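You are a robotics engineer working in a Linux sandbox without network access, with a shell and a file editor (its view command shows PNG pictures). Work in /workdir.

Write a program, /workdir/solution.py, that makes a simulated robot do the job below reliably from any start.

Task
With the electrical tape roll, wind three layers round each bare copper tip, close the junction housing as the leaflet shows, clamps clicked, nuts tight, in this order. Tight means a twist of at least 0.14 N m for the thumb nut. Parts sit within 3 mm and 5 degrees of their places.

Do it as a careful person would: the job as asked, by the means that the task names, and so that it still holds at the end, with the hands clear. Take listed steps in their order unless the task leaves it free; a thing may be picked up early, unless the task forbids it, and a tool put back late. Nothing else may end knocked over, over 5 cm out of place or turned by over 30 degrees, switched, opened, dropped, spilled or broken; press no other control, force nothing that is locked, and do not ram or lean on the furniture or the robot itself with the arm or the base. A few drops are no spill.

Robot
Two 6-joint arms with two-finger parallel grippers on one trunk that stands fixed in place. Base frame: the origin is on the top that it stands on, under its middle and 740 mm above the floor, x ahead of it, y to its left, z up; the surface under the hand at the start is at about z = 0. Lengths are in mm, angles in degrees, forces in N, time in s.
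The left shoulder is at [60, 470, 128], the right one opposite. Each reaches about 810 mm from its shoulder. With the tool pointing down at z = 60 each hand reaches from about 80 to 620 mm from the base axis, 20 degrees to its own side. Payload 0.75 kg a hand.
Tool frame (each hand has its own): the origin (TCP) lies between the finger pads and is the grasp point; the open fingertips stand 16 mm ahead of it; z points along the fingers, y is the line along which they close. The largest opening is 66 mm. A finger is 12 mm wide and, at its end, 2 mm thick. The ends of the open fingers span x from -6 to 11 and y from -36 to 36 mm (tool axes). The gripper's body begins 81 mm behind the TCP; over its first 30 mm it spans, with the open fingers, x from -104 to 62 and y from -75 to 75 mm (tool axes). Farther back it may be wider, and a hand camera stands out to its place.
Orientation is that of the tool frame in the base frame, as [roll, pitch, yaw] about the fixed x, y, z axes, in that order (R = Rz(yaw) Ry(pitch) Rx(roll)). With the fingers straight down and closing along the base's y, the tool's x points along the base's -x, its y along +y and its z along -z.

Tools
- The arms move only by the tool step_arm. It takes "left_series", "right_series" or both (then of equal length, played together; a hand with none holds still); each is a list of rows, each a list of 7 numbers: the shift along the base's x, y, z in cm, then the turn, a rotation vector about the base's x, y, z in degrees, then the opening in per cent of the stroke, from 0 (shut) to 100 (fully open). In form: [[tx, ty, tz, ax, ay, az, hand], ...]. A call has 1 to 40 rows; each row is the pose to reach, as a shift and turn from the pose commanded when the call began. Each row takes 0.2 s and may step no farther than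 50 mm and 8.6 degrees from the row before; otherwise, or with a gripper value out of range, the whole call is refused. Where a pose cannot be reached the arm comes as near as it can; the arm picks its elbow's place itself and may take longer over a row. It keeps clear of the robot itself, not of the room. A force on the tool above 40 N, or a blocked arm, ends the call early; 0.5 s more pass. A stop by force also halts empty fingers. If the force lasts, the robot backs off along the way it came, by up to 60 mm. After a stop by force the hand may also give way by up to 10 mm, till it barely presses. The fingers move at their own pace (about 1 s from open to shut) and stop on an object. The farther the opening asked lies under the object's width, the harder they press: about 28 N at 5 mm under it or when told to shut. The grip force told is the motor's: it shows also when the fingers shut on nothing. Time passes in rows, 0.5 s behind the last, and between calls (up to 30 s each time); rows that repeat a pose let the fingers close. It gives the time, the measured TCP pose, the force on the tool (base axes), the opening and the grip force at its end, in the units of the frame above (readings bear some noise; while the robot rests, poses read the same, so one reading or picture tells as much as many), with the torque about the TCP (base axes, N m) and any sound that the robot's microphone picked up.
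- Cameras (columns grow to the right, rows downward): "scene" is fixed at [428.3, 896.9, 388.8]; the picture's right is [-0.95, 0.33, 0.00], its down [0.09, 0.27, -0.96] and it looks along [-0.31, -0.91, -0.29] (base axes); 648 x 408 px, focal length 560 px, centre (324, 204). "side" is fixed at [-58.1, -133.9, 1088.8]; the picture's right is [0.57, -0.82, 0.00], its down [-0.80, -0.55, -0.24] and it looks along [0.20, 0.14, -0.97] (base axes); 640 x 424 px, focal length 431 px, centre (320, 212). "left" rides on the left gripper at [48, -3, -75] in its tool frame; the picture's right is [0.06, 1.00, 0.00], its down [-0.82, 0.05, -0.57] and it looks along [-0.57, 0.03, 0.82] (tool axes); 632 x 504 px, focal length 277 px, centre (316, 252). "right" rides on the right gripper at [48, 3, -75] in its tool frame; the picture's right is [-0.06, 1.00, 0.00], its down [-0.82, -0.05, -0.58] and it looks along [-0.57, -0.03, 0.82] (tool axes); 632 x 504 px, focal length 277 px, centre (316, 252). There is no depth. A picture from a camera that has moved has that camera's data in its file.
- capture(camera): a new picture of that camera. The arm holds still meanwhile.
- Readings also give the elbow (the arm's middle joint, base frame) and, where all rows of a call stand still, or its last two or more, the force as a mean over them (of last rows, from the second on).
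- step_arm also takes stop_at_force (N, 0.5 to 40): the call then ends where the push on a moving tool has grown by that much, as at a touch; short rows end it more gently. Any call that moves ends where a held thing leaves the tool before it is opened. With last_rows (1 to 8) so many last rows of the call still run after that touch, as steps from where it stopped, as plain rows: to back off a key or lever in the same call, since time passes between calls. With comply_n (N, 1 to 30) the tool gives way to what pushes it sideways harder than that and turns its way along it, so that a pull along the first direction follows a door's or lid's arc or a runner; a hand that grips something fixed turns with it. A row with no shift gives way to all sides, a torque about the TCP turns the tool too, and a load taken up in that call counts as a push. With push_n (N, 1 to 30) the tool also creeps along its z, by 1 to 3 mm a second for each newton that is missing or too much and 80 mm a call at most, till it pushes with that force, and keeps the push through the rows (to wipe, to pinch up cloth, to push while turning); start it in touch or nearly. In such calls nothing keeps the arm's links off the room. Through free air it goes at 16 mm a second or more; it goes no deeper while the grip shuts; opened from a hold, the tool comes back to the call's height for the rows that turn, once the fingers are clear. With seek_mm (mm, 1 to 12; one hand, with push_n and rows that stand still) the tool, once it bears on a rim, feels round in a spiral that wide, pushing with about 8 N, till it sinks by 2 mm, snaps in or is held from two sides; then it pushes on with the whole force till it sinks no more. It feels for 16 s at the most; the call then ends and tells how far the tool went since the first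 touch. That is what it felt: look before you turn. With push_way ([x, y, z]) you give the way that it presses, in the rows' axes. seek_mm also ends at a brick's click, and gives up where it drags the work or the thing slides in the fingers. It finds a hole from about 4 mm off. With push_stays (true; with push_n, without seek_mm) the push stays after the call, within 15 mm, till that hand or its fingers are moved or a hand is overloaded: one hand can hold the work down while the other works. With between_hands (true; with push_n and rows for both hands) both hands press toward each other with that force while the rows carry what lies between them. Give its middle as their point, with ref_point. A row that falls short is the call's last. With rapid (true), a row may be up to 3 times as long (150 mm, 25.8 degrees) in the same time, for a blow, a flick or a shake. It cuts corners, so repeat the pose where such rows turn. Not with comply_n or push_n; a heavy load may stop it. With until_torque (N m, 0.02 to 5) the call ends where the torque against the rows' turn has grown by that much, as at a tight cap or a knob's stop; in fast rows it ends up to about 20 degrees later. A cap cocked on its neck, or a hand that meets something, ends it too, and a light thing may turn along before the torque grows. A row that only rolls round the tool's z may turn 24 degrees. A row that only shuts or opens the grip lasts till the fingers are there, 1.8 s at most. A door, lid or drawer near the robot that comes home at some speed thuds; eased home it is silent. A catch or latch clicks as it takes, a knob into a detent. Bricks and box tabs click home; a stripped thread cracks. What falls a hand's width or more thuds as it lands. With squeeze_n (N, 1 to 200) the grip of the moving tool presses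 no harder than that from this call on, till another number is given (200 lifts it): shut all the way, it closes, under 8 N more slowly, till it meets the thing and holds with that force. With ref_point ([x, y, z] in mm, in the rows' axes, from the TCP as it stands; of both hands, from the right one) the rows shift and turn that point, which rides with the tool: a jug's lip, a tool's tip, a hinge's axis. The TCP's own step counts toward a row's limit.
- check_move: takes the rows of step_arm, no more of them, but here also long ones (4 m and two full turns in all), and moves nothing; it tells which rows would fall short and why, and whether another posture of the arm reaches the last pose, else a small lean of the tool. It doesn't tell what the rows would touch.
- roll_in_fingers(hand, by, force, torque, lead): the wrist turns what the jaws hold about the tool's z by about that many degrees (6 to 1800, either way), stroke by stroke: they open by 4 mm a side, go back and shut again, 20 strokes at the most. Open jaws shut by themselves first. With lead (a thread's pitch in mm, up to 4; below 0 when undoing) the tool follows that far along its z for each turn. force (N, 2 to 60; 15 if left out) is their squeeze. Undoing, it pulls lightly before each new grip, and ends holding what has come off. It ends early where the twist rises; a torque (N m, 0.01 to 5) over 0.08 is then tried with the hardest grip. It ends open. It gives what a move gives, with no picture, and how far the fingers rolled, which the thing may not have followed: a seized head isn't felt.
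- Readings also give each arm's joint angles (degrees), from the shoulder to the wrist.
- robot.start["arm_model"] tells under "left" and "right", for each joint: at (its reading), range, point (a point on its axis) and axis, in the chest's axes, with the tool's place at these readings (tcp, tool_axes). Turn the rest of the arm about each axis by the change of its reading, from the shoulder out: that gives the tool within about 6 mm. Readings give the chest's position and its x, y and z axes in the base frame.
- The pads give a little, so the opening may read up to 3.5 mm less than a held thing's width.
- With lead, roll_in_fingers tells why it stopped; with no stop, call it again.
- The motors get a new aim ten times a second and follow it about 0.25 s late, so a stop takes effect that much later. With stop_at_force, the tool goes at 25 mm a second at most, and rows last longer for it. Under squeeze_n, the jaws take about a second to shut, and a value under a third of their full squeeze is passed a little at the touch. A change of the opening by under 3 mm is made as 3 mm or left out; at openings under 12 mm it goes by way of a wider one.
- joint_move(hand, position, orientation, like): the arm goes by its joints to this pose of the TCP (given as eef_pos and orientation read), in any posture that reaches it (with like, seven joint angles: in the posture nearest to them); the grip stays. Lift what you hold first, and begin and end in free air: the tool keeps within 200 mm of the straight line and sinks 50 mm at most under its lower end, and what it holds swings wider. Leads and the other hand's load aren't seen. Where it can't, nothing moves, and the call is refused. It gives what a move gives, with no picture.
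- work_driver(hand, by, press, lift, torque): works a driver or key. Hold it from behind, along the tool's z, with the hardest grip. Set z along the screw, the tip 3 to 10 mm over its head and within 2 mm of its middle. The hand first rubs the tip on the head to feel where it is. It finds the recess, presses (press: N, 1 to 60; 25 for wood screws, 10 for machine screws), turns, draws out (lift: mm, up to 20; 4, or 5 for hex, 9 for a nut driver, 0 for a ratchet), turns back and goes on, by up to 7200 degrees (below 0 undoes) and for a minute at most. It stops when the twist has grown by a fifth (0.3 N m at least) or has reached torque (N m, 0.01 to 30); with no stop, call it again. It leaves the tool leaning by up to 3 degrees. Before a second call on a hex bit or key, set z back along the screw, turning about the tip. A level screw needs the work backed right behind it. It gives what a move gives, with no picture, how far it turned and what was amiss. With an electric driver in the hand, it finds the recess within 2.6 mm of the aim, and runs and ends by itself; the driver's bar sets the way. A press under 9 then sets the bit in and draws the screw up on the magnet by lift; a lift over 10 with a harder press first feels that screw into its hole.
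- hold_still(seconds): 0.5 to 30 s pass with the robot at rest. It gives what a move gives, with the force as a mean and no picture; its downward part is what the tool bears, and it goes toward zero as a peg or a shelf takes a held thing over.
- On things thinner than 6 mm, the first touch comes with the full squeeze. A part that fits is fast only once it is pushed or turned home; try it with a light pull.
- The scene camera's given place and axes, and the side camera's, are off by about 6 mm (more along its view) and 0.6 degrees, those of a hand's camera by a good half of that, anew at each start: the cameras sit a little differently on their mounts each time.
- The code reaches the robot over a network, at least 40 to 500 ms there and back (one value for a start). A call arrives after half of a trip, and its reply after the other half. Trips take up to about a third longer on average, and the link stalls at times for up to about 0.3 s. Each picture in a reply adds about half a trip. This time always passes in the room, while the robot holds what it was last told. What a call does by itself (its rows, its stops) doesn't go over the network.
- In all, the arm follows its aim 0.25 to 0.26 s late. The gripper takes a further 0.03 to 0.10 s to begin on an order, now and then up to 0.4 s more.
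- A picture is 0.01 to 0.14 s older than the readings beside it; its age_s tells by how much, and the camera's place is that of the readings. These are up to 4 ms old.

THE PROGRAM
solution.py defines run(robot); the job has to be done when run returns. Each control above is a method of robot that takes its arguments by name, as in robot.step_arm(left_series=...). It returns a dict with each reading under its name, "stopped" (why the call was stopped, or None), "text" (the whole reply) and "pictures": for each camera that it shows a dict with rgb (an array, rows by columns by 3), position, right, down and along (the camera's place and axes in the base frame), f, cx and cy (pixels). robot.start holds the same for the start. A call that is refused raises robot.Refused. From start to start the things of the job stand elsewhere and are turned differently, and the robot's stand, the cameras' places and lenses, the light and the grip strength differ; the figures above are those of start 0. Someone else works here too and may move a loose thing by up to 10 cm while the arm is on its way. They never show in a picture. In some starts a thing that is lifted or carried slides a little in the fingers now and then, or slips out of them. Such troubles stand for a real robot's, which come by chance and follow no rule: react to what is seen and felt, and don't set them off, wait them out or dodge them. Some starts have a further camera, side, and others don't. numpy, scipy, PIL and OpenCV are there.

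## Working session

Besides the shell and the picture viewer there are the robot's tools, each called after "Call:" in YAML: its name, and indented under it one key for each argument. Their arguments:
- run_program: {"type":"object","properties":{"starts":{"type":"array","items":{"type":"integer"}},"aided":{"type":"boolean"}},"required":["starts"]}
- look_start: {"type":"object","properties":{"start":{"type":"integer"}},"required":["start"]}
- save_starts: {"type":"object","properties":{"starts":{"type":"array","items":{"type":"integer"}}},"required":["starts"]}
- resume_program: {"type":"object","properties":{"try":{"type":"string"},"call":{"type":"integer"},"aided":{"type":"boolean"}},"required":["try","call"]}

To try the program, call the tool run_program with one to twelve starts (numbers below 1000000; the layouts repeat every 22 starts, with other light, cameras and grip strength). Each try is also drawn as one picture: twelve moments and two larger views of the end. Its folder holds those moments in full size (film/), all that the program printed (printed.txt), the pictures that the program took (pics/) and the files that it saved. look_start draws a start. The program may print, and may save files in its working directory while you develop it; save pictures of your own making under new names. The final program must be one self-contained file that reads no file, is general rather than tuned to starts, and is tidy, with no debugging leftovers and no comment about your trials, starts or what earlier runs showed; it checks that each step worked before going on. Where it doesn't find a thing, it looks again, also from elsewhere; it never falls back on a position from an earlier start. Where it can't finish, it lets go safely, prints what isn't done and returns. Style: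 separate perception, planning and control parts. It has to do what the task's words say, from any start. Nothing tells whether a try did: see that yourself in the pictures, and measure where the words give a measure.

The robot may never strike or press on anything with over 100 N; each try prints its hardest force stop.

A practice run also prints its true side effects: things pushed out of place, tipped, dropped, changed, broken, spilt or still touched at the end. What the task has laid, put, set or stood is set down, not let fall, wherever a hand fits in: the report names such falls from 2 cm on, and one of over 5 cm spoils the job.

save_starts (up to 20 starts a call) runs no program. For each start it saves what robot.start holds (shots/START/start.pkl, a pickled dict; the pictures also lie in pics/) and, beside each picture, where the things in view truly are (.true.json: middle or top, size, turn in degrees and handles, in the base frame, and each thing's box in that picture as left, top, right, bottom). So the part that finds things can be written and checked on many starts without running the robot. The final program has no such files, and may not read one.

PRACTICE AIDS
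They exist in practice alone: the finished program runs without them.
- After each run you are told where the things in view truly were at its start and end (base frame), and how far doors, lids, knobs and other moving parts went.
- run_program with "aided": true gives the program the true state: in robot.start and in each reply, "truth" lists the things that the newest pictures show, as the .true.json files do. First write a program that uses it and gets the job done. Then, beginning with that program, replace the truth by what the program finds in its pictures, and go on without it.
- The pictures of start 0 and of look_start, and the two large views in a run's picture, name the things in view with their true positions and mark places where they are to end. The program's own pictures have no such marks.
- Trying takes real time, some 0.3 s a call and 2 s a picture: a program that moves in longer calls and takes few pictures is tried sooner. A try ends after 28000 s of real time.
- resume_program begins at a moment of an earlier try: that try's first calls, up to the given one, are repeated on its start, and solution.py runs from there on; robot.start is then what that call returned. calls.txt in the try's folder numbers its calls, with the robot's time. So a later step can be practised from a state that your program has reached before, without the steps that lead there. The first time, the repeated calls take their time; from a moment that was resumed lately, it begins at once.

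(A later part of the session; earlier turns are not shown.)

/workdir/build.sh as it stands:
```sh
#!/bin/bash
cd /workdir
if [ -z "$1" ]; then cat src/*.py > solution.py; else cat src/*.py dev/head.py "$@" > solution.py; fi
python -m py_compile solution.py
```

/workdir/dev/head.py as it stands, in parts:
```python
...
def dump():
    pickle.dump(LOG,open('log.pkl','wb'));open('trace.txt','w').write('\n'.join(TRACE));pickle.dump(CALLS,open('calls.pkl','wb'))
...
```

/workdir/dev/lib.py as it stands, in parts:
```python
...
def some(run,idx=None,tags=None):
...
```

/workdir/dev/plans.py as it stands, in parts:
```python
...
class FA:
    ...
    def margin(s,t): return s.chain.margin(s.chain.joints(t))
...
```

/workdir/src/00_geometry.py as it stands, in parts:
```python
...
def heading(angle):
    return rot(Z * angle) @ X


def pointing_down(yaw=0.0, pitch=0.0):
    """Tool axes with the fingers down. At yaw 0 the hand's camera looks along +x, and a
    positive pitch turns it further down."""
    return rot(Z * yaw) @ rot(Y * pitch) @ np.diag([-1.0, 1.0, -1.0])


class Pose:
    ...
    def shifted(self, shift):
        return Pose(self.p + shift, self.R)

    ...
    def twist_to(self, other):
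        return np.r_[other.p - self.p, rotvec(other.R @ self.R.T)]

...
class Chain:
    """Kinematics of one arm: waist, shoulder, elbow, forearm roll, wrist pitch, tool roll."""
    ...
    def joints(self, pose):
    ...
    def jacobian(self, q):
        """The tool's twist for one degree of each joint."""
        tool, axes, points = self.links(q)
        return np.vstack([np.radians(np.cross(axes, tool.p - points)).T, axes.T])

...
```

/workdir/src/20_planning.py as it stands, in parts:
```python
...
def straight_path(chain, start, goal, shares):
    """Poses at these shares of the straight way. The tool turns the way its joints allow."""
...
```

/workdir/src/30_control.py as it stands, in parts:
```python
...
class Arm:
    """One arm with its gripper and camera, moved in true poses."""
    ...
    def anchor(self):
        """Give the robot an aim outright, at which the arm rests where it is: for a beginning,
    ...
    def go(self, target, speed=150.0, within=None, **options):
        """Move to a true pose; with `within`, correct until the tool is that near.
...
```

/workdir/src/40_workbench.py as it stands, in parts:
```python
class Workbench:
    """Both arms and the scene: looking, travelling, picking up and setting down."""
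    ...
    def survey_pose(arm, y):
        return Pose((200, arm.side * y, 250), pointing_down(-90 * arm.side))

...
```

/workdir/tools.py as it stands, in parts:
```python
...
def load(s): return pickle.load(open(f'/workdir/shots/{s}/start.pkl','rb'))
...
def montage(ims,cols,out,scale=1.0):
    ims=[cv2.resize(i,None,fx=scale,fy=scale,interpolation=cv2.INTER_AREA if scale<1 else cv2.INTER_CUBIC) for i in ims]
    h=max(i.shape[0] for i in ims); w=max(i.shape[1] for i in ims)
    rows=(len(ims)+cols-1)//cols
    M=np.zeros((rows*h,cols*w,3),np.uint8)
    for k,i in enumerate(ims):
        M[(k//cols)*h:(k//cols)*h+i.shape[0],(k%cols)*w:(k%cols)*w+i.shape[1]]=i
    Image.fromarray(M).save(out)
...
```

```bash
cd /workdir && grep -n -B6 -A2 "meet the robot" runs/014_start26/trace.txt | head -50 | cut -c1-330; echo ------; grep -n -B4 -A2 "meet the robot" runs/014_start36/trace.txt | head -24| cut -c1-330; grep plan runs/014_start26/trace.txt runs/014_start36/trace.txt | cut -c1-200
```

```text
1224-  . 890.8 l grip<pick 3 [200.2 401.6 250.9] F [ 0.   1.3 -0.7] g 33.6 
1225-  . 895.1 r travel<pick 18 [ 200.5 -400.6  254.6] F [-0.2  1.3 -3.7] g 66.1 
1226-  . 897.9 l travel<pick 10 [ 23.5 323.1 250.3] F [ 1.4  2.1 -3.2] g 33.6 
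1227-  . 900.1 l travel<pick 8 [ 22.8 323.8  59.7] F [-1.4 -0.5  3.5] g 33.6 
1228-#160 l track<pick [ 22.8 323.8  59.7] t 900.1
1229-   fit lead clamp  [ 5.8  1.1 -0.9 -2.6 -0.6 -0.1] 0.90 177
1230:  >> 901.5 l left hand out of reach, approached as far as the arm can: row 3 (row 3: the arm would meet the robot's body; short by 6.0 mm and 1.0 degrees)
1231-  . 902.4 l pick<fetch 4 [ 26.  324.6  50.9] F [ 0.8  0.5 -1.3] g 33.6 
1232:TROUBLE the right clamp Trouble("the left hand was held up: hand out of reach, approached as far as the arm can: row 3 (row 3: the arm would meet the robot's body; short by 6.0 mm and 1.0 degrees)") 902.4
1233-  . 903.8 l grip<let_go 3 [ 26.1 324.7  50.9] F [ 0.4 -0.7 -0.5] g 47.6 
1234-  . 905.8 l let_go<free_hands 7 [ 23.2 324.2  95.2] F [ 1.7 -0.4 -3.7] g 47.6 
--
1272-  . 963.1 r travel<pick 15 [ 200.7 -398.9  253. ] F [2.3 2.4 2.4] g 66.1 
1273-  . 965.8 l travel<pick 10 [ 22.7 323.8 253. ] F [ 2.   1.6 -3.2] g 33.6 
1274-  . 968.1 l travel<pick 8 [ 23.7 321.4  59.5] F [ 1.1 -0.6  2.4] g 33.6 
1275-  . 969.3 l travel<pick 3 [ 20.3 325.   62.9] F [ 1.4 -2.9 -1.4] g 33.6 
1276-#173 l track<pick [ 20.3 325.   62.9] t 969.3
1277-   fit lead clamp  [ 5.8  1.  -1.3 -2.9 -1.2 -0.3] 0.85 166
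1278:  >> 970.7 l left hand out of reach, approached as far as the arm can: row 3 (row 3: the arm would meet the robot's body; short by 11.0 mm and 1.0 degrees)
1279-  . 971.5 l pick<fetch 5 [ 23.  326.   54.2] F [ 0.5 -2.1 -1.6] g 33.6 
1280:TROUBLE the right clamp Trouble("the left hand was held up: hand out of reach, approached as far as the arm can: row 3 (row 3: the arm would meet the robot's body; short by 11.0 mm and 1.0 degrees)") 971.5
1281-  . 972.8 l grip<let_go 3 [ 22.9 325.6  53.5] F [0.8 1.7 1. ] g 47.6 
1282-  . 974.8 l let_go<free_hands 7 [ 21.4 326.1  96.3] F [-0.4  0.3 -2.5] g 47.6 
--
1319-  . 1028.3 l grip<pick 4 [197.9 402.9 246.9] F [-1.1  0.1 -1.4] g 33.6 
1320-  . 1032.1 r travel<pick 15 [ 201.8 -396.6  255.5] F [1.8 3.4 3.4] g 66.1 
1321-  . 1034.8 l travel<pick 10 [ 19.9 321.6 248.1] F [ 1.8  1.3 -2.9] g 33.6 
1322-  . 1037.0 l travel<pick 8 [ 23.3 325.1  59.2] F [ 1.6 -0.2  2.7] g 33.6 
1323-#186 l track<pick [ 23.3 325.1  59.2] t 1037.0
1324-   fit lead clamp  [ 5.9  1.  -0.5 -2.8 -0.5 -0.1] 0.88 173
1325:  >> 1038.3 l left hand out of reach, approached as far as the arm can: row 2 (row 2: the arm would meet the robot's body; short by 6.0 mm and 1.0 degrees)
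1326-  . 1039.1 l pick<fetch 4 [ 25.  325.4  53. ] F [-0.7  2.1 -0.6] g 33.6 
1327:TROUBLE the right clamp Trouble("the left hand was held up: hand out of reach, approached as far as the arm can: row 2 (row 2: the arm would meet the robot's body; short by 6.0 mm and 1.0 degrees)") 1039.1
1328-  . 1040.3 l grip<let_go 3 [ 25.1 325.8  52.9] F [ 0.3  0.9 -0.8] g 47.6 
1329-  . 1042.3 l let_go<free_hands 7 [ 23.5 325.7  95.6] F [ 0.5  0.  -3.4] g 47.6 
--
1366-  . 1096.4 l grip<pick 4 [199.9 399.  252.9] F [-1.6 -1.3 -0.9] g 33.6 
1367-  . 1100.1 r travel<pick 15 [ 198.6 -398.   251. ] F [2.7 2.7 2.2] g 66.1 
1368-  . 1102.8 l travel<pick 10 [ 24.2 325.5 252.1] F [ 1.6  2.  -3.8] g 33.6 
1369-  . 1105.1 l travel<pick 8 [ 22.3 327.6  60.5] F [ 0.4 -0.7  2.9] g 33.6 
1370-#199 l track<pick [ 22.3 327.6  60.5] t 1105.1
1371-   fit lead clamp  [ 5.7  0.7 -0.5 -2.6 -0.5  0.2] 0.85 166
1372:  >> 1106.5 l left hand out of reach, approached as far as the arm can: row 3 (row 3: the arm would meet the robot's body; short by 9.0 mm and 1.0 degrees)
1373-  . 1107.3 l pick<fetch 5 [ 26.4 325.9  53.4] F [ 0.7 -1.6 -1. ] g 33.6 
1374:TROUBLE the right clamp Trouble("the left hand was held up: hand out of reach, approached as far as the arm can: row 3 (row 3: the arm would meet the robot's body; short by 9.0 mm and 1.0 degrees)") 1107.3
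1375-  . 1108.7 l grip<let_go 3 [ 26.4 325.9  53.4] F [ 1.3  0.8 -1.8] g 47.6 
1376-  . 1110.8 l let_go<free_hands 7 [ 25.5 326.2  96. ] F [ 0.6  0.  -2.9] g 47.6 
------
76-   fit tape roll  [ 3.1 -0.5 -1.8 -0.8 -0.3  0.1] 0.82 147
77-  . 89.5 r pick<fetch 5 [  52.5 -291.2   43. ] F [-1.3  0.9  3.1] g 63.0 
78-#23 r track<pick [  52.5 -291.2   43. ] t 89.5
79-   fit tape roll  [-0.4  0.   0.5  0.  -0.   0.1] 0.84 152
80:  >> 91.1 r right hand out of reach, approached as far as the arm can: row 3 (row 3: the arm would meet the robot's body; short by 5.0 mm and 0.0 degrees)
81-  . 91.9 r pick<fetch 4 [  52.7 -291.    31.1] F [ 0.3 -0.8  0.2] g 63.0 
82:TROUBLE taping the left tip Trouble("the right hand was held up: hand out of reach, approached as far as the arm can: row 3 (row 3: the arm would meet the robot's body; short by 5.0 mm and 0.0 degrees)") 91.9
83-  . 93.0 r grip<let_go 2 [  51.7 -291.1   31. ] F [-1.8  1.2 -1.4] g 66.0 
84-  . 95.0 r let_go<free_hands 7 [  52.9 -289.6   74.9] F [ 1.9  0.6 -3.7] g 66.0 
--
125-  . 144.7 r pick<fetch 4 [  51.4 -293.    41.5] F [-1.7 -0.5  2.8] g 63.0 
126-  . 145.8 r pick<fetch 2 [  51.3 -292.1   44.9] F [-1.2  2.5 -2. ] g 63.0 
127-#37 r track<pick [  51.3 -292.1   44.9] t 145.8
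128-   fit tape roll  [ 0.2  0.3  0.7  0.2 -0.2  0. ] 0.84 152
129:  >> 147.1 r right hand out of reach, approached as far as the arm can: row 2 (row 2: the arm would meet the robot's body; short by 5.0 mm and 0.0 degrees)
130-  . 148.0 r pick<fetch 4 [  51.3 -294.3   33.4] F [ 0.7 -0.5 -1.3] g 63.0 
131:TROUBLE taping the left tip Trouble("the right hand was held up: hand out of reach, approached as far as the arm can: row 2 (row 2: the arm would meet the robot's body; short by 5.0 mm and 0.0 degrees)") 148.0
132-  . 149.0 r grip<let_go 2 [  50.8 -293.6   33.8] F [-1.  -0.3  0.2] g 66.0 
133-  . 151.1 r let_go<free_hands 7 [  51.9 -292.2   76.2] F [ 0.9  0.8 -3. ] g 66.0 
--
173-   fit tape roll  [ 2.8 -1.3 -2.  -0.9 -0.2  0.2] 0.84 151
174-  . 200.8 r pick<fetch 5 [  51.2 -291.9   42.3] F [-2.1 -0.5  3. ] g 63.0 
175-#51 r track<pick [  51.2 -291.9   42.3] t 200.8
176-   fit tape roll  [-0.1  0.9  0.7  0.2 -0.1 -0. ] 0.84 151
runs/014_start26/trace.txt:plan tape roll [ 192.7 -366.     9.6] -> 8.4 right direct [179.9 -49.1   0. ] 49 [-0.  0. -1.] [ 0.  0. -1.] 1.0s
runs/014_start26/trace.txt:plan tape roll [ 238.8 -300.5    9.3] -> 8.4 right direct [179.9 -49.1   0. ] 49 [-0. -0. -1.] [ 0.  0. -1.] 1.0s
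runs/014_start26/trace.txt:plan lead clamp [ 77.5 223.    7.5] -> 7.4 left stop [300. -20.  10.] 40 [ 0.4  0.5 -0.8] [-0.4 -0.7 -0.6] 9.4s
runs/014_start26/trace.txt:plan lead clamp [ 21.4 340.9   6.8] -> 7.0 left stop [300. -20.   8.] 20 [-0. -0. -1.] [ 0.  0. -1.] 10.1s
runs/014_start26/trace.txt:plan lead clamp [300.2 -21.1  10. ] -> 11.5 right direct [181.5  63.3  21.9] 40 [ 0.  0. -1.] [ 0.  0. -1.] 0.2s
runs/014_start26/trace.txt:plan lead clamp [ 21.4 340.9   6.8] -> 7.3 left stop [300.  40.   8.] 20 [-0. -0. -1.] [ 0.  0. -1.] 10.6s
runs/014_start26/trace.txt:plan lead clamp [ 21.4 340.9   6.8] -> 7.4 left stop [300. -20.   8.] 20 [-0. -0. -1.] [ 0.  0. -1.] 11.3s
runs/014_start26/trace.txt:plan lead clamp [ 21.5 341.    6.5] -> 7.4 left stop [300. -20.   8.] 20 [-0. -0. -1.] [ 0.  0. -1.] 10.7s
runs/014_start26/trace.txt:plan lead clamp [ 21.2 341.    6. ] -> 7.4 left stop [300. -20.   8.] 20 [-0. -0. -1.] [ 0.  0. -1.] 10.8s
runs/014_start26/trace.txt:plan lead clamp [ 21.5 341.2   6.1] -> 7.4 left stop [300. -20.   8.] 20 [-0. -0. -1.] [ 0.  0. -1.] 11.2s
runs/014_start36/trace.txt:plan tape roll [  48.9 -292.1    8.7] -> 7.4 right direct [181.1  -3.2   0. ] 49 [-0.   0.3 -1. ] [ 0.2  0.2 -1. ] 0.9s
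runs/014_start36/trace.txt:plan tape roll [  49.  -292.2    8.7] -> 7.4 right direct [181.1  -3.2   0. ] 49 [-0.   0.3 -1. ] [ 0.2  0.2 -1. ] 0.9s
runs/014_start36/trace.txt:plan tape roll [  49.  -292.2    8.7] -> 7.4 right direct [181.1  -3.2   0. ] 49 [-0.   0.3 -1. ] [ 0.2  0.2 -1. ] 0.9s
runs/014_start36/trace.txt:plan tape roll [  49.  -292.4    8.7] -> 7.4 right direct [181.1  -3.2   0. ] 49 [-0.   0.3 -1. ] [ 0.2  0.2 -1. ] 0.9s
```

View /workdir/runs/014_start39/film.png

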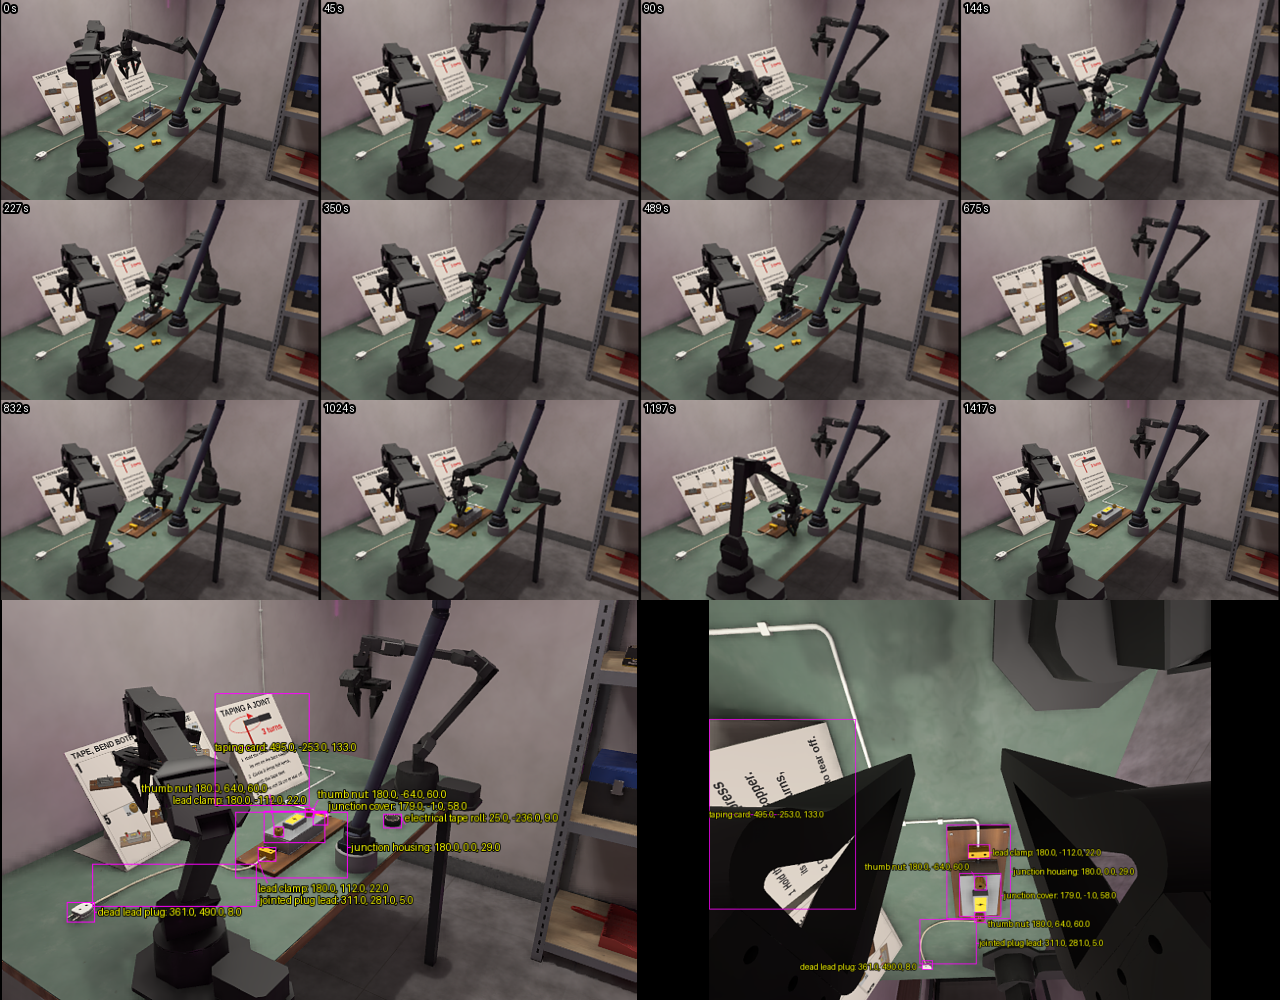

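```bash
cd /workdir && ls pics | head -50; ls pics | wc -l; ls start0/pics; ls /tmp/*.png | head -80
```

```text
a.png
m1.png
m2.png
m3.png
4
000_left.json
000_left.png
000_right.json
000_right.png
000_scene.json
000_scene.png
000_side.json
000_side.png
/tmp/m.png
```

```bash
cd /workdir && cat > /tmp/a.py <<'E'
exec(open('/workdir/dev/lib.py').read())
vs=list(some('014_start39',range(0,22)))
montage([v.rgb for v in vs],6,'/tmp/m.png',0.5)
E
python /tmp/a.py; ls runs/003_start0/pics runs/004_start0/pics | head -70
```

```text
runs/003_start0/pics:
000_left.json
000_left.png
000_right.json
000_right.png
000_scene.json
000_scene.png
000_side.json
000_side.png
002_right.json
002_right.png
004_left.json
004_left.png
007_left.json
007_left.png
009_left.json
009_left.png
012_left.json
012_left.png
014_left.json
014_left.png
016_right.json
016_right.png
020_left.json
020_left.png
022_left.json
022_left.png
025_left.json
025_left.png
027_left.json
027_left.png
029_left.json
029_left.png
032_left.json
032_left.png
034_right.json
034_right.png
036_right.json
036_right.png
039_right.json
039_right.png
044_right.json
044_right.png

runs/004_start0/pics:
000_left.json
000_left.png
000_right.json
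000_right.png
000_scene.json
000_scene.png
000_side.json
000_side.png
003_left.json
003_left.png
006_left.json
006_left.png
010_left.json
010_left.png
012_left.json
012_left.png
014_left.json
014_left.png
017_left.json
017_left.png
019_left.json
019_left.png
021_left.json
021_left.png
024_left.json
```

View /tmp/m.png

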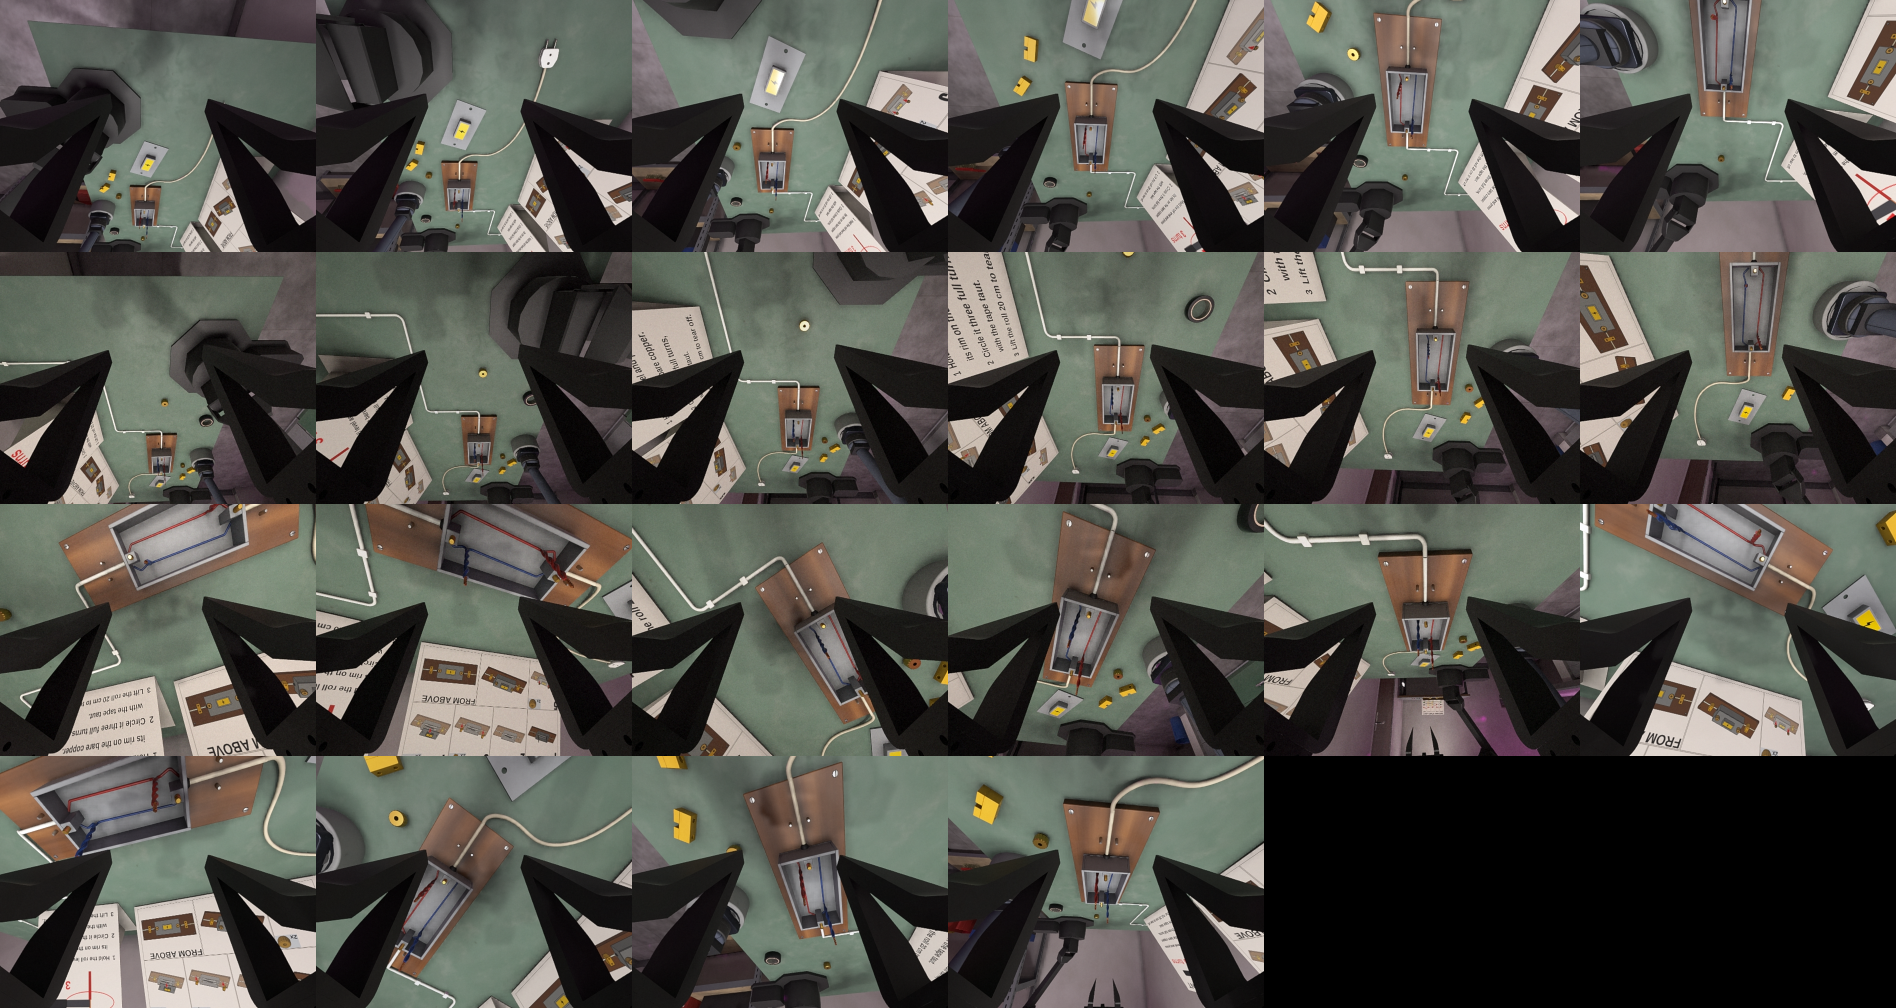

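```bash
cd /workdir && grep -n "STEP\|TROUBLE" runs/014_start39/trace.txt; awk '/STEP taping the left/,/STEP taping the right/' runs/014_start39/trace.txt | grep -v "^#\|housing" | sed -n 20,125p | cut -c1-170
```

```text
1:STEP finding the housing and the parts 0.0 01:15:23 102 MB
69:STEP taping the left tip 89.6 01:16:38 284 MB
356:STEP taping the right tip 290.1 01:20:55 284 MB
537:STEP putting the roll back 411.7 01:23:37 284 MB
551:STEP bending the left joint 431.4 01:23:58 284 MB
568:STEP bending the right joint 461.8 01:24:19 284 MB
585:STEP the left clamp 494.1 01:24:42 284 MB
674:STEP the right clamp 650.9 01:27:40 284 MB
793:STEP the cover 852.4 01:31:26 284 MB
837:STEP the left nut 906.5 01:32:15 284 MB
1014:STEP the right nut 1176.4 01:37:43 284 MB
  . 126.3 r align<stick_on 2 [129.2  37.4 106.1] F [-1.4 -6.3 -1.1] g 47.9 
  . 127.6 r align<stick_on 2 [129.8  39.7 110.2] F [-0.5 -4.2 -1.6] g 47.9 
  . 129.1 r align<stick_on 3 [128.9  37.7 106.1] F [-0.7  0.   1.6] g 47.9 
  . 130.3 r align<stick_on 2 [129.6  38.4 106.8] F [ 0.1 -4.5 -1.3] g 47.9 
   fit tape roll off [1.6 1.6 0.4 1.3 0.2 0.2] 0.58 96
  . 134.0 r stick_on<tape 10 [138.5  40.  105.2] F [-1.7 -7.3 -1.1] g 47.9 
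  . 135.5 r swing<wind 3 [122.9  33.9 103.4] F [ 3.3  8.6 -0.7] g 47.9 
   pull -171 radial -3.1 z -3.5 of [ 7.5 -2.2 -3.5]
  . 136.9 r swing<wind 3 [121.7  37.3 109.5] F [ 3.  -6.7 -0.4] g 47.9 
   pull -171 radial -2.5 z 2.6 of [ 9.7 -1.3 -0.6]
  . 138.6 r swing<wind 4 [123.3  62.7 107.8] F [ 1.5 -8.  -1.1] g 47.9 
   pull -201 radial -0.9 z 0.9 of [ 9.6 -1.7 -0.7]
  . 140.3 r swing<wind 4 [136.5  81.1 104.8] F [  0.1 -10.2  -0.4] g 47.9 
   pull -231 radial -0.0 z -2.0 of [ 8.1 -2.1 -2.1]
  . 141.9 r swing<wind 4 [157.9  90.2 106.3] F [ -0.8 -12.1  -1. ] g 47.9 
   pull -261 radial -0.4 z -0.6 of [ 4.6 -2.4 -1.8]
   fit tape roll off [ 1.4  1.5  0.2  1.6 -3.2  0.1] 0.39 65
   fit tape roll off [ 0.4  0.9  1.   8.7 -8.2  0.3] 0.24 39
  . 144.2 r swing<wind 4 [180.5  87.2 101.4] F [-0.1  9.2 -0.1] g 47.9 
   pull -291 radial -1.7 z -5.5 of [-1.  -2.6 -6.8]
  . 145.9 r swing<wind 4 [201.1  74.  106.1] F [0.  9.4 0.9] g 47.9 
   pull -321 radial -1.0 z -0.8 of [-5.6 -1.9 -6.5]
  . 147.6 r swing<wind 4 [210.4  54.2 107.5] F [-0.6  8.9 -0.6] g 47.9 
   pull -351 radial -1.4 z 0.6 of [-10.1   1.2  -6.4]
   fit tape roll off [1.6 1.8 0.1 1.5 0.7 0. ] 0.62 103
  . 149.9 r swing<wind 4 [210.4  28.5 108.1] F [-0.9  9.   0. ] g 47.9 
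   pull -381 radial 0.4 z 0.9 of [-9.6  2.4 -5.7]
  . 151.5 r swing<wind 4 [197.1   7.5 107.9] F [ 1.1  8.6 -0.7] g 47.9 
   pull -411 radial 1.3 z 0.7 of [-6.4  2.5 -4.5]
  . 153.2 r swing<wind 4 [174.5  -2.8 107.3] F [ 1.1  8.6 -0.5] g 47.9 
   pull -441 radial 0.7 z 0.2 of [-1.8  2.2 -3.5]
   fit tape roll off [1.7 1.7 0.2 1.1 0.3 0.1] 0.67 112
  . 155.5 r swing<wind 4 [148.7   0.7 107.5] F [ 1.1 -1.  -0.3] g 47.9 
   pull -471 radial -0.5 z 0.3 of [ 2.3  2.3 -2. ]
  . 157.2 r swing<wind 4 [128.5  13.5 106.9] F [ 1.3 -3.8 -0.9] g 47.9 
   pull -501 radial 1.0 z -0.2 of [ 6.4 -0.1 -1.4]
  . 158.8 r swing<wind 4 [120.3  36.2 107.3] F [ 2.2 -6.9 -0.1] g 47.9 
   pull -531 radial -1.2 z 0.2 of [10.7 -1.5 -0.8]
   fit tape roll off [ 1.8  1.6 -0.   0.5  0.1  0.1] 0.71 118
  . 161.1 r swing<wind 4 [121.6  61.3 106.9] F [ 1.6 -8.8 -0.8] g 47.9 
   pull -561 radial 0.1 z -0.4 of [10.7 -2.  -1.7]
  . 162.7 r swing<wind 4 [135.2  81.3 107.2] F [  0.5 -10.9  -1.6] g 47.9 
   pull -591 radial 0.9 z -0.1 of [ 8.  -2.2 -2.6]
  . 164.4 r swing<wind 4 [158.5  91.2 108.2] F [ -1.  -12.   -0.9] g 47.9 
   pull -621 radial 0.5 z 0.8 of [ 4.7 -1.8 -3. ]
   fit tape roll off [ 1.4  1.6  0.1  1.5 -3.2  0.1] 0.43 71
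   fit tape roll off [ 1.2  1.7  0.2 11.4 -9.9  0.5] 0.23 37
  . 166.7 r swing<wind 4 [181.4  87.2 107. ] F [0.7 8.2 0.8] g 47.9 
   pull -651 radial -1.2 z -0.4 of [-1.5 -2.3 -5. ]
  . 168.5 r swing<wind 4 [201.9  74.4 106.1] F [0.5 8.9 1.7] g 47.9 
   pull -681 radial 0.3 z -1.2 of [-5.7 -0.1 -6.9]
  . 170.2 r swing<wind 4 [210.9  52.2 107.8] F [-2.1  8.9 -0.8] g 47.9 
   pull -711 radial -1.0 z 0.5 of [-9.7  1.4 -6.1]
   fit tape roll off [ 1.9  1.8 -0.1  1.2  0.2  0. ] 0.69 114
  . 172.4 r swing<wind 4 [209.4  28.2 108.3] F [-1.2  6.  -1.4] g 47.9 
   pull -741 radial -0.3 z 1.0 of [-9.6  3.  -5.1]
  . 174.1 r swing<wind 4 [195.9   7.4 109.3] F [-0.2  8.6 -1.5] g 47.9 
   pull -771 radial 0.6 z 1.9 of [-6.7  3.  -2.6]
  . 175.8 r swing<wind 4 [172.6  -3.8 106.2] F [ 1.2  8.6 -0.3] g 47.9 
   pull -801 radial 1.3 z -1.2 of [-3.1  1.6 -3.4]
   fit tape roll off [ 1.7  1.7  0.   0.8  0.4 -0. ] 0.74 123
  . 178.0 r swing<wind 4 [148.7  -0.  106.2] F [ 0.5 -0.9 -1.7] g 47.9 
   pull -831 radial 0.2 z -1.0 of [ 2.2  1.2 -2.6]
  . 179.7 r swing<wind 4 [129.7  14.6 107.6] F [ 2.9 -4.8 -1.5] g 47.9 
   pull -861 radial -0.6 z 0.4 of [ 7.5  0.3 -0.9]
  . 181.4 r swing<wind 4 [120.1  36.8 107.5] F [ 3.5 -6.9 -0.8] g 47.9 
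   pull -891 radial -1.1 z 0.3 of [11.2 -0.9 -0.8]
   fit tape roll off [1.6 1.6 0.3 0.9 0.3 0.1] 0.62 103
    bare_copper [-0.1 -0.1 -0.1]
  . 183.7 r swing<wind 4 [121.1  60.5 106.3] F [  1.5 -10.3  -1. ] g 47.9 
   pull -921 radial 0.4 z -0.8 of [10.6 -2.4 -2.2]
  . 185.4 r swing<wind 4 [135.5  80.3 107.2] F [  0.9 -11.   -1.6] g 47.9 
   pull -951 radial 0.0 z 0.2 of [ 8.2 -3.  -2.6]
  . 187.0 r swing<wind 4 [159.   89.7 108.4] F [-1.  -9.2 -1.4] g 47.9 
   pull -981 radial -1.1 z 1.4 of [ 4.9 -3.5 -2.6]
   fit tape roll off [ 1.5  1.7  0.1  2.2 -3.2  0.1] 0.36 60
   fit tape roll off [  0.4   0.7   0.7  11.1 -10.5   0.3] 0.25 40
  . 189.3 r swing<wind 4 [182.4  88.6 108.2] F [0.7 4.4 0. ] g 47.9 
   pull -1011 radial 0.3 z 1.2 of [-0.9 -1.8 -3.2]
  . 191.0 r swing<wind 4 [202.2  75.1 104.5] F [-0.3  9.3  0.5] g 47.9 
   pull -1041 radial 0.7 z -2.6 of [-5.6  0.4 -7.1]
  . 192.6 r swing<wind 4 [211.7  52.4 106.2] F [-0.4  9.1  0.4] g 47.9 
   pull -1071 radial -0.4 z -0.8 of [-9.2  1.9 -6.8]
   fit tape roll off [ 1.5  1.5 -0.3 -0.2  1.6 -0.1] 0.81 135
  . 194.9 r swing<wind 4 [209.5  27.2 108.7] F [-1.2  8.8 -0.8] g 47.9 
   pull -1101 radial 0.0 z 1.1 of [-9.5  2.4 -4.9]
  . 196.5 r swing<wind 4 [196.8   7.5 107.9] F [ 0.6  9.3 -0.1] g 47.9 
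   pull -1131 radial 1.0 z 0.3 of [-5.8  2.9 -4.2]
  . 198.2 r swing<wind 4 [172.9  -3.3 108.4] F [ 2.3  9.4 -2.1] g 47.9 
   pull -1161 radial 1.0 z 0.9 of [-2.3  1.6 -2.2]
   fit tape roll off [ 1.8  1.7  0.   0.7  0.4 -0. ] 0.75 124
  . 200.5 r swing<wind 4 [147.9   0.9 108.3] F [ 0.7 -4.6 -0.9] g 47.9 
   pull -1191 radial -0.5 z 1.0 of [ 2.2  1.9 -0.4]
  . 202.2 r swing<wind 4 [129.2  14.3 106.5] F [ 1.7 -5.7 -1.2] g 47.9 
   pull -1221 radial -0.2 z -0.8 of [ 7.6  0.1 -0.9]
  . 203.8 r swing<wind 4 [118.9  36.8 106. ] F [ 2.7 -6.3 -0.8] g 47.9 
   pull -1251 radial 0.0 z -1.3 of [10.4 -1.1 -1.7]
   fit tape roll off [ 0.2  0.9  0.7 -1.6  0.3  0. ] 0.50 83
   fit tape roll off [ 1.7  1.8  3.4  5.  -5.3  0.6] 0.45 75
    bare_copper [-0.4 -0.2 -0.3]
  . 206.1 r swing<wind 4 [120.   61.7 107.9] F [ 1.7 -8.5 -1.6] g 47.9 
   pull -1281 radial 1.7 z 0.6 of [ 9.4 -1.3 -1. ]
  . 207.8 r swing<wind 4 [134.2  79.7 106.6] F [  0.1 -10.2  -0.8] g 47.9 
   pull -1311 radial 0.3 z -0.7 of [ 6.5 -3.  -3.1]
  . 209.4 r swing<wind 4 [159.8  90.6 110.6] F [ -0.9 -11.7  -1.8] g 47.9 
   pull -1341 radial -0.2 z 3.3 of [ 4.8 -2.2 -0.8]
```

```bash
cd /workdir && sed -n 100,108p runs/014_start39/calls.txt | cut -c1-600; cat dev/fric.py | head -60
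```

```text
100 172.4 s step_arm
101 174.1 s step_arm
102 175.8 s step_arm
103 176.1 s capture
104 178.0 s step_arm
105 179.7 s step_arm
106 181.4 s step_arm
107 181.8 s capture
108 183.7 s step_arm
import sys; sys.path.insert(0,'dev')
from geo import *
np.set_printoptions(suppress=True,linewidth=170)
L1,L2,L3=305.94,300.,199.7
def Ry(a): return rv([0,a,0])
def Rz(a): return rv([0,0,a])
def ik(S,p,R):
    w=p-L3*R[:,2]-S;t=np.degrees(np.arctan2(w[1],w[0]));r=np.hypot(w[0],w[1]);d=np.linalg.norm(w)
    b=np.degrees(np.arccos(np.clip((d*d-L1*L1-L2*L2)/(2*L1*L2),-1,1)));a=np.degrees(np.arctan2(r,w[2])-np.arctan2(L2*np.sin(np.radians(b)),L1+L2*np.cos(np.radians(b))))
    M=(Rz(t)@Ry(a+b)).T@R
    return np.r_[t,a,b,Rot.from_matrix(M).as_euler('ZYZ',degrees=True)]
def fk(S,q):
    A=Rz(q[0]);B=A@Ry(q[1]);C=B@Ry(q[2]);D=C@Rz(q[3]);E=D@Ry(q[4]);R=E@Rz(q[5])
    e=S+L1*B[:,2];w=e+L2*C[:,2];p=w+L3*R[:,2]
    ax=np.array([[0,0,1],A[:,1],A[:,1],C[:,2],D[:,1],R[:,2]]);pt=np.array([S,S,e,w,w,w])
    return p,R,ax,pt
def jac(S,q):
    p,R,ax,pt=fk(S,q);return np.vstack([np.cross(ax,p-pt).T*np.pi/180,ax.T])
def grav(S,q):
    p,R,ax,pt=fk(S,q);com=[((pt[1]+pt[2])/2,.8,1),((pt[2]+pt[3])/2,.75,2),(pt[3]+R[:,2]*80,.9,5)]
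    return np.array([sum(np.dot(ax[i],np.cross(c-pt[i],[0,0,-9.81*m])) for c,m,l in com if l>=i) for i in range(6)])/1000
if __name__=='__main__':
 for s in(0,4,9):
  MV,hy,am=pickle.load(open(f'runs/005_start{s}/mv.pkl','rb'))
  for hand,sg in(('left',1),('right',-1)):
    S=np.array([60,470*sg,128.]);prev=None;A=[];y=[];W=[];TT=[]
    for m in MV:
        if isinstance(m,str) or m[0]!=hand: continue
        h,p,R,rd=m;pm=np.array(rd[h+'_eef_pos']);Rm=Rot.from_euler('xyz',rd[h+'_orientation'],degrees=True).as_matrix()
        q=ik(S,pm,Rm);qc=ik(S,p,R);J=jac(S,q);Ji=np.linalg.inv(J);g=grav(S,q)
        tau=J.T@np.r_[np.array(rd[h+'_ft_force'])/1000*180/np.pi,rd[h+'_moment']]
        if prev is not None and np.abs(q-qc).max()<6:
            d=q-prev
            for i in range(6):
                if abs(d[i])>.35:
                    r=np.zeros(30);r[:6]=Ji[i];r[6+i]=g[i];r[12+i]=-np.sign(d[i]);r[18+i]=-np.sign(d[i])*abs(g[i]);r[24+i]=1;A.append(r);y.append(q[i]-qc[i]);W.append(i)
            TT.append((q-qc,tau,Ji))
        prev=q
    A=np.array(A);y=np.array(y);W=np.array(W);pr=np.r_[[.01]*3,[.03]*3,[.5]*6,[.01]*6,[1]*6,[1]*6]
    w=np.ones(len(y))
    for _ in range(5):
        x=np.linalg.solve(A.T@(A*w[:,None])+np.diag(pr**2),A.T@(w*y));r=y-A@x;w=1/(1+(r/.2)**2)
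    print(s,hand,'off',np.round(x[:6],1),'g',np.round(x[6:12],2),'\n   band',np.round(x[12:18],2),'load',np.round(x[18:24],2),'c',np.round(x[24:],2),'\n   res',[round(float(1.48*np.median(np.abs(r[W==i]))),2) for i in range(6)])
    l=np.array([t[0]-t[2]@x[:6] for t in TT]);T=np.array([t[1] for t in TT]);o=[]
    for i in range(6):
        k=np.polyfit(l[:,i],T[:,i],1);o.append((round(float(k[0]),3),round(float(k[1]),2),round(float(np.std(T[:,i]-np.polyval(k,l[:,i]))/abs(k[0])),2)))
    print('   stiff',o)
```

```bash
cd /workdir && cat > /tmp/a.py <<'E'
exec(open('/workdir/dev/lib.py').read())
import re
ch=Chain(-1)
for s in (39,30,26,33):
    C=pickle.load(open(f'runs/014_start{s}/calls.pkl','rb'))
    byt={round(c[1],1):c for c in C if c[0]=='right'}
    L=open(f'runs/014_start{s}/trace.txt').read().split('\n')
    rows=[];prev=None
    for i,l in enumerate(L):
        if 'STEP taping the right' in l and rows: break
        if 'swing<wind' in l and 'pull' in L[i+1]:
            t=float(l.split()[1]);a=float(L[i+1].split()[1]);c=byt[t];q=c[2];J=ch.jacobian(q)
            tau=J.T@np.r_[c[3]/1000*180/np.pi,c[4]]
            lever=J[:3].T@heading(a)
            if prev is not None: rows.append((a,q-prev,tau,lever,q))
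            prev=q
    print(s,len(rows))
    if s==39:
        for r in rows[:27]: print(int(r[0])%360,'dq',r[1],'tau',r[2],'lev',r[3][:5].round(1))
    for j in range(6):
        R=[r for r in rows if abs(r[1][j])>.15]
        if len(R)<5: continue
        A=np.array([[1,np.sign(r[1][j]),r[3][j]] for r in R]);y=np.array([r[2][j] for r in R])
        x=np.linalg.lstsq(A,y,rcond=None)[0];print('  j',j,np.round(x,3),'res %.3f'%np.std(y-A@x),len(R))
E
python /tmp/a.py
```

```text
39 79
189 dq [ 0.3   0.19 -1.45 -0.32  1.06  0.8 ] tau [-1.87  0.35  1.87 -0.53  1.36 -0.05] lev [8.6 0.1 0.9 3.1 0.5]
159 dq [-0.07  5.31 -8.56  0.36  3.2  -1.02] tau [-1.33  0.71  2.27 -0.32  1.58  0.05] lev [ 9.1 -0.1 -1.3  3.  -1.2]
129 dq [-1.34  4.47 -7.17  0.4   2.44 -2.34] tau [-0.85  0.38  2.41 -0.15  1.95  0.05] lev [ 7.1 -0.3 -3.   2.2 -2.6]
99 dq [-2.31  2.94 -5.54  0.78  2.39 -3.05] tau [-0.75  0.77  2.92 -0.12  2.36  0.05] lev [ 3.2 -0.4 -3.7  0.9 -3.3]
69 dq [-2.46  0.42  0.19  0.52 -0.92 -2.64] tau [ 1.07 -0.09 -1.89  0.26 -1.68  0.04] lev [-1.6 -0.5 -3.8 -0.7 -3.3]
39 dq [-2.57 -2.32  3.18  0.74 -1.03 -3.08] tau [ 1.21 -0.66 -2.34  0.28 -1.79  0.07] lev [-5.9 -0.3 -3.1 -2.1 -2.6]
9 dq [-1.61 -4.33  7.29  0.43 -3.44 -1.64] tau [ 1.56  0.21 -1.81  0.51 -1.6   0.07] lev [-8.7 -0.1 -1.6 -3.  -1.2]
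339 dq [-0.55 -5.33  8.88 -0.41 -3.71 -0.07] tau [ 1.82 -0.12 -2.17  0.53 -1.66 -0.04] lev [-9.1  0.   0.6 -3.1  0.6]
309 dq [ 1.01 -4.75  7.79 -0.58 -3.14  1.89] tau [ 0.66  0.19 -2.13  0.18 -1.66 -0.01] lev [-7.1  0.2  3.  -2.3  2.3]
279 dq [ 2.75 -2.8   4.59 -1.23 -1.52  3.66] tau [ 0.47  0.11 -2.24  0.05 -1.63 -0.02] lev [-3.2  0.4  4.7 -0.9  3.3]
249 dq [ 3.2  -0.51  0.7  -0.31 -0.32  4.15] tau [-0.57  0.18  0.36 -0.18  0.2  -0.04] lev [1.6 0.4 4.8 0.9 3.2]
219 dq [ 2.93  2.21 -3.29 -0.91  1.95  3.29] tau [-0.81  0.44  1.25 -0.2   0.69 -0.05] lev [5.9 0.3 3.3 2.3 2.1]
189 dq [ 1.28  4.4  -7.09 -0.18  3.22  1.17] tau [-1.45  0.18  1.82 -0.4   1.34 -0.05] lev [8.6 0.1 0.9 3.1 0.4]
159 dq [-0.17  4.94 -8.14  0.73  2.76 -1.16] tau [-1.4   0.57  2.4  -0.34  1.73  0.03] lev [ 9.  -0.1 -1.4  3.  -1.3]
129 dq [-1.33  4.79 -8.31  0.36  3.35 -1.87] tau [-1.12  1.05  2.97 -0.2   2.13  0.06] lev [ 7.  -0.3 -2.9  2.2 -2.6]
99 dq [-2.48  3.15 -5.79  0.77  2.33 -3.21] tau [-0.63  0.69  2.86 -0.06  2.34  0.05] lev [ 3.2 -0.3 -3.7  0.9 -3.3]
69 dq [-2.62 -0.04  0.24  0.88 -0.49 -3.23] tau [ 0.53 -0.54 -1.97  0.04 -1.54  0.03] lev [-1.6 -0.4 -3.7 -0.7 -3.3]
39 dq [-2.53 -2.28  4.18  0.67 -2.4  -2.81] tau [ 0.91 -1.04 -2.48  0.23 -1.69  0.04] lev [-5.9 -0.3 -3.1 -2.1 -2.6]
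9 dq [-1.64 -4.79  7.96  0.46 -3.64 -1.68] tau [ 2.38  0.38 -1.62  0.7  -1.48  0.02] lev [-8.6 -0.1 -1.6 -3.  -1.2]
339 dq [-0.47 -4.7   7.72 -0.2  -2.69 -0.33] tau [ 1.5   0.59 -1.01  0.47 -1.09 -0.02] lev [-9.1  0.   0.6 -3.1  0.6]
309 dq [ 1.02 -4.65  7.31 -0.47 -2.59  1.98] tau [ 1.26  0.6  -1.79  0.43 -1.59 -0.  ] lev [-7.1  0.2  3.  -2.4  2.3]
279 dq [ 2.75 -2.84  5.1  -1.14 -2.    3.77] tau [ 0.42 -0.01 -2.34  0.03 -1.66 -0.03] lev [-3.2  0.4  4.7 -0.9  3.3]
249 dq [ 3.32 -0.21  0.43 -1.22 -0.01  4.22] tau [-0.27  0.78  0.74 -0.07  0.18 -0.03] lev [1.5 0.4 4.8 0.9 3.2]
219 dq [ 2.65  2.32 -3.86 -0.43  2.13  3.12] tau [-1.67  0.75  1.68 -0.48  0.91 -0.04] lev [5.9 0.2 3.3 2.3 2.1]
189 dq [ 1.45  4.33 -6.87 -0.22  3.08  1.28] tau [-2.09  0.52  2.02 -0.62  1.36 -0.07] lev [8.6 0.1 0.9 3.1 0.4]
159 dq [-0.01  4.92 -7.95  0.34  3.   -0.82] tau [-1.44  0.75  2.87 -0.36  2.06  0.03] lev [ 9.  -0.1 -1.4  3.  -1.3]
129 dq [-1.46  4.63 -8.18  0.49  3.24 -2.63] tau [-1.33  1.1   3.04 -0.26  2.2   0.04] lev [ 7.  -0.3 -3.   2.2 -2.6]
  j 0 [-0.01 -0.25 -0.17] res 0.277 73
  j 1 [0.34 0.28 0.51] res 0.425 78
  j 2 [ 0.13 -1.88  0.02] res 1.032 79
  j 3 [ 0.02  0.06 -0.13] res 0.112 78
  j 4 [-0.    1.5  -0.06] res 0.525 76
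  j 5 [ 0.   -0.04 -0.  ] res 0.024 78
30 153
  j 0 [ 0.01 -0.12 -0.15] res 0.237 145
  j 1 [ 0.34  0.39 -0.25] res 0.248 150
  j 2 [ 0.12 -2.08 -0.11] res 0.447 153
  j 3 [ 0.03 -0.01 -0.15] res 0.134 72
  j 4 [-0.02  1.25 -0.14] res 0.472 152
  j 5 [ 0.01 -0.05 -0.  ] res 0.030 145
26 227
  j 0 [ 0.   -0.15 -0.15] res 0.261 220
  j 1 [0.32 0.46 0.09] res 0.395 220
  j 2 [ 0.07 -2.11  0.04] res 1.048 223
  j 3 [ 0.02  0.03 -0.14] res 0.126 156
  j 4 [-0.08  1.38 -0.03] res 0.799 224
  j 5 [ 0.01 -0.04  0.  ] res 0.032 222Traceback (most recent call last):
  File "/tmp/a.py", line 12, in <module>
    t=float(l.split()[1]);a=float(L[i+1].split()[1]);c=byt[t];q=c[2];J=ch.jacobian(q)
                                                       ~~~^^^
KeyError: 489.1
```

```bash
cd /workdir && cat > dev/x9.py <<'E'
def run(robot):
    arms=[Arm(robot,'left',1),Arm(robot,'right',-1)]
    rng=np.random.default_rng(int(robot.start['right_eef_pos'][0]*10))
    out=[]
    for arm in arms:
        arm.anchor();arm.go(Workbench.survey_pose(arm,400),200)
    for k in range(420):
        arm=arms[k%2]
        while True:
            if k%8<6:
                r,b=rng.uniform(110,260),rng.uniform(-135,20)*arm.side
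                p=arm.chain.shoulder*(1,1,0)+r*heading(b)+Z*12
            else:
                p=rng.uniform(60,200)*heading(rng.uniform(-110,110))+Z*12
            T=Pose(p,pointing_down(rng.uniform(0,360),rng.choice([0,0,0,-15,20,-20,40,-50])))
            P=[T.shifted(Z*h) for h in np.arange(120,-1,-6.)]
            if min(arm.chain.margin(arm.chain.joints(x)) for x in P)>3: break
        path=straight_path(arm.chain,arm.aim,Pose((*P[0].p[:2],250),P[0].R) if arm.chain.margin(arm.chain.joints(Pose((*P[0].p[:2],250),P[0].R)))>0 else P[0],np.linspace(0,1,9)[1:])
        rows=[[*(arm.aim.twist_to(x)*(.1,.1,.1,1,1,1)).tolist(),60.] for x in path+P]
        try: text=robot.check_move(**{arm.name+'_series':rows})['text']
        except robot.Refused as e: text='REFUSED '+str(e)
        out.append((arm.side,T.p,T.R,text))
    pickle.dump(out,open('probe.pkl','wb'))
E
./build.sh dev/x9.py
```

```text
(no output)
```

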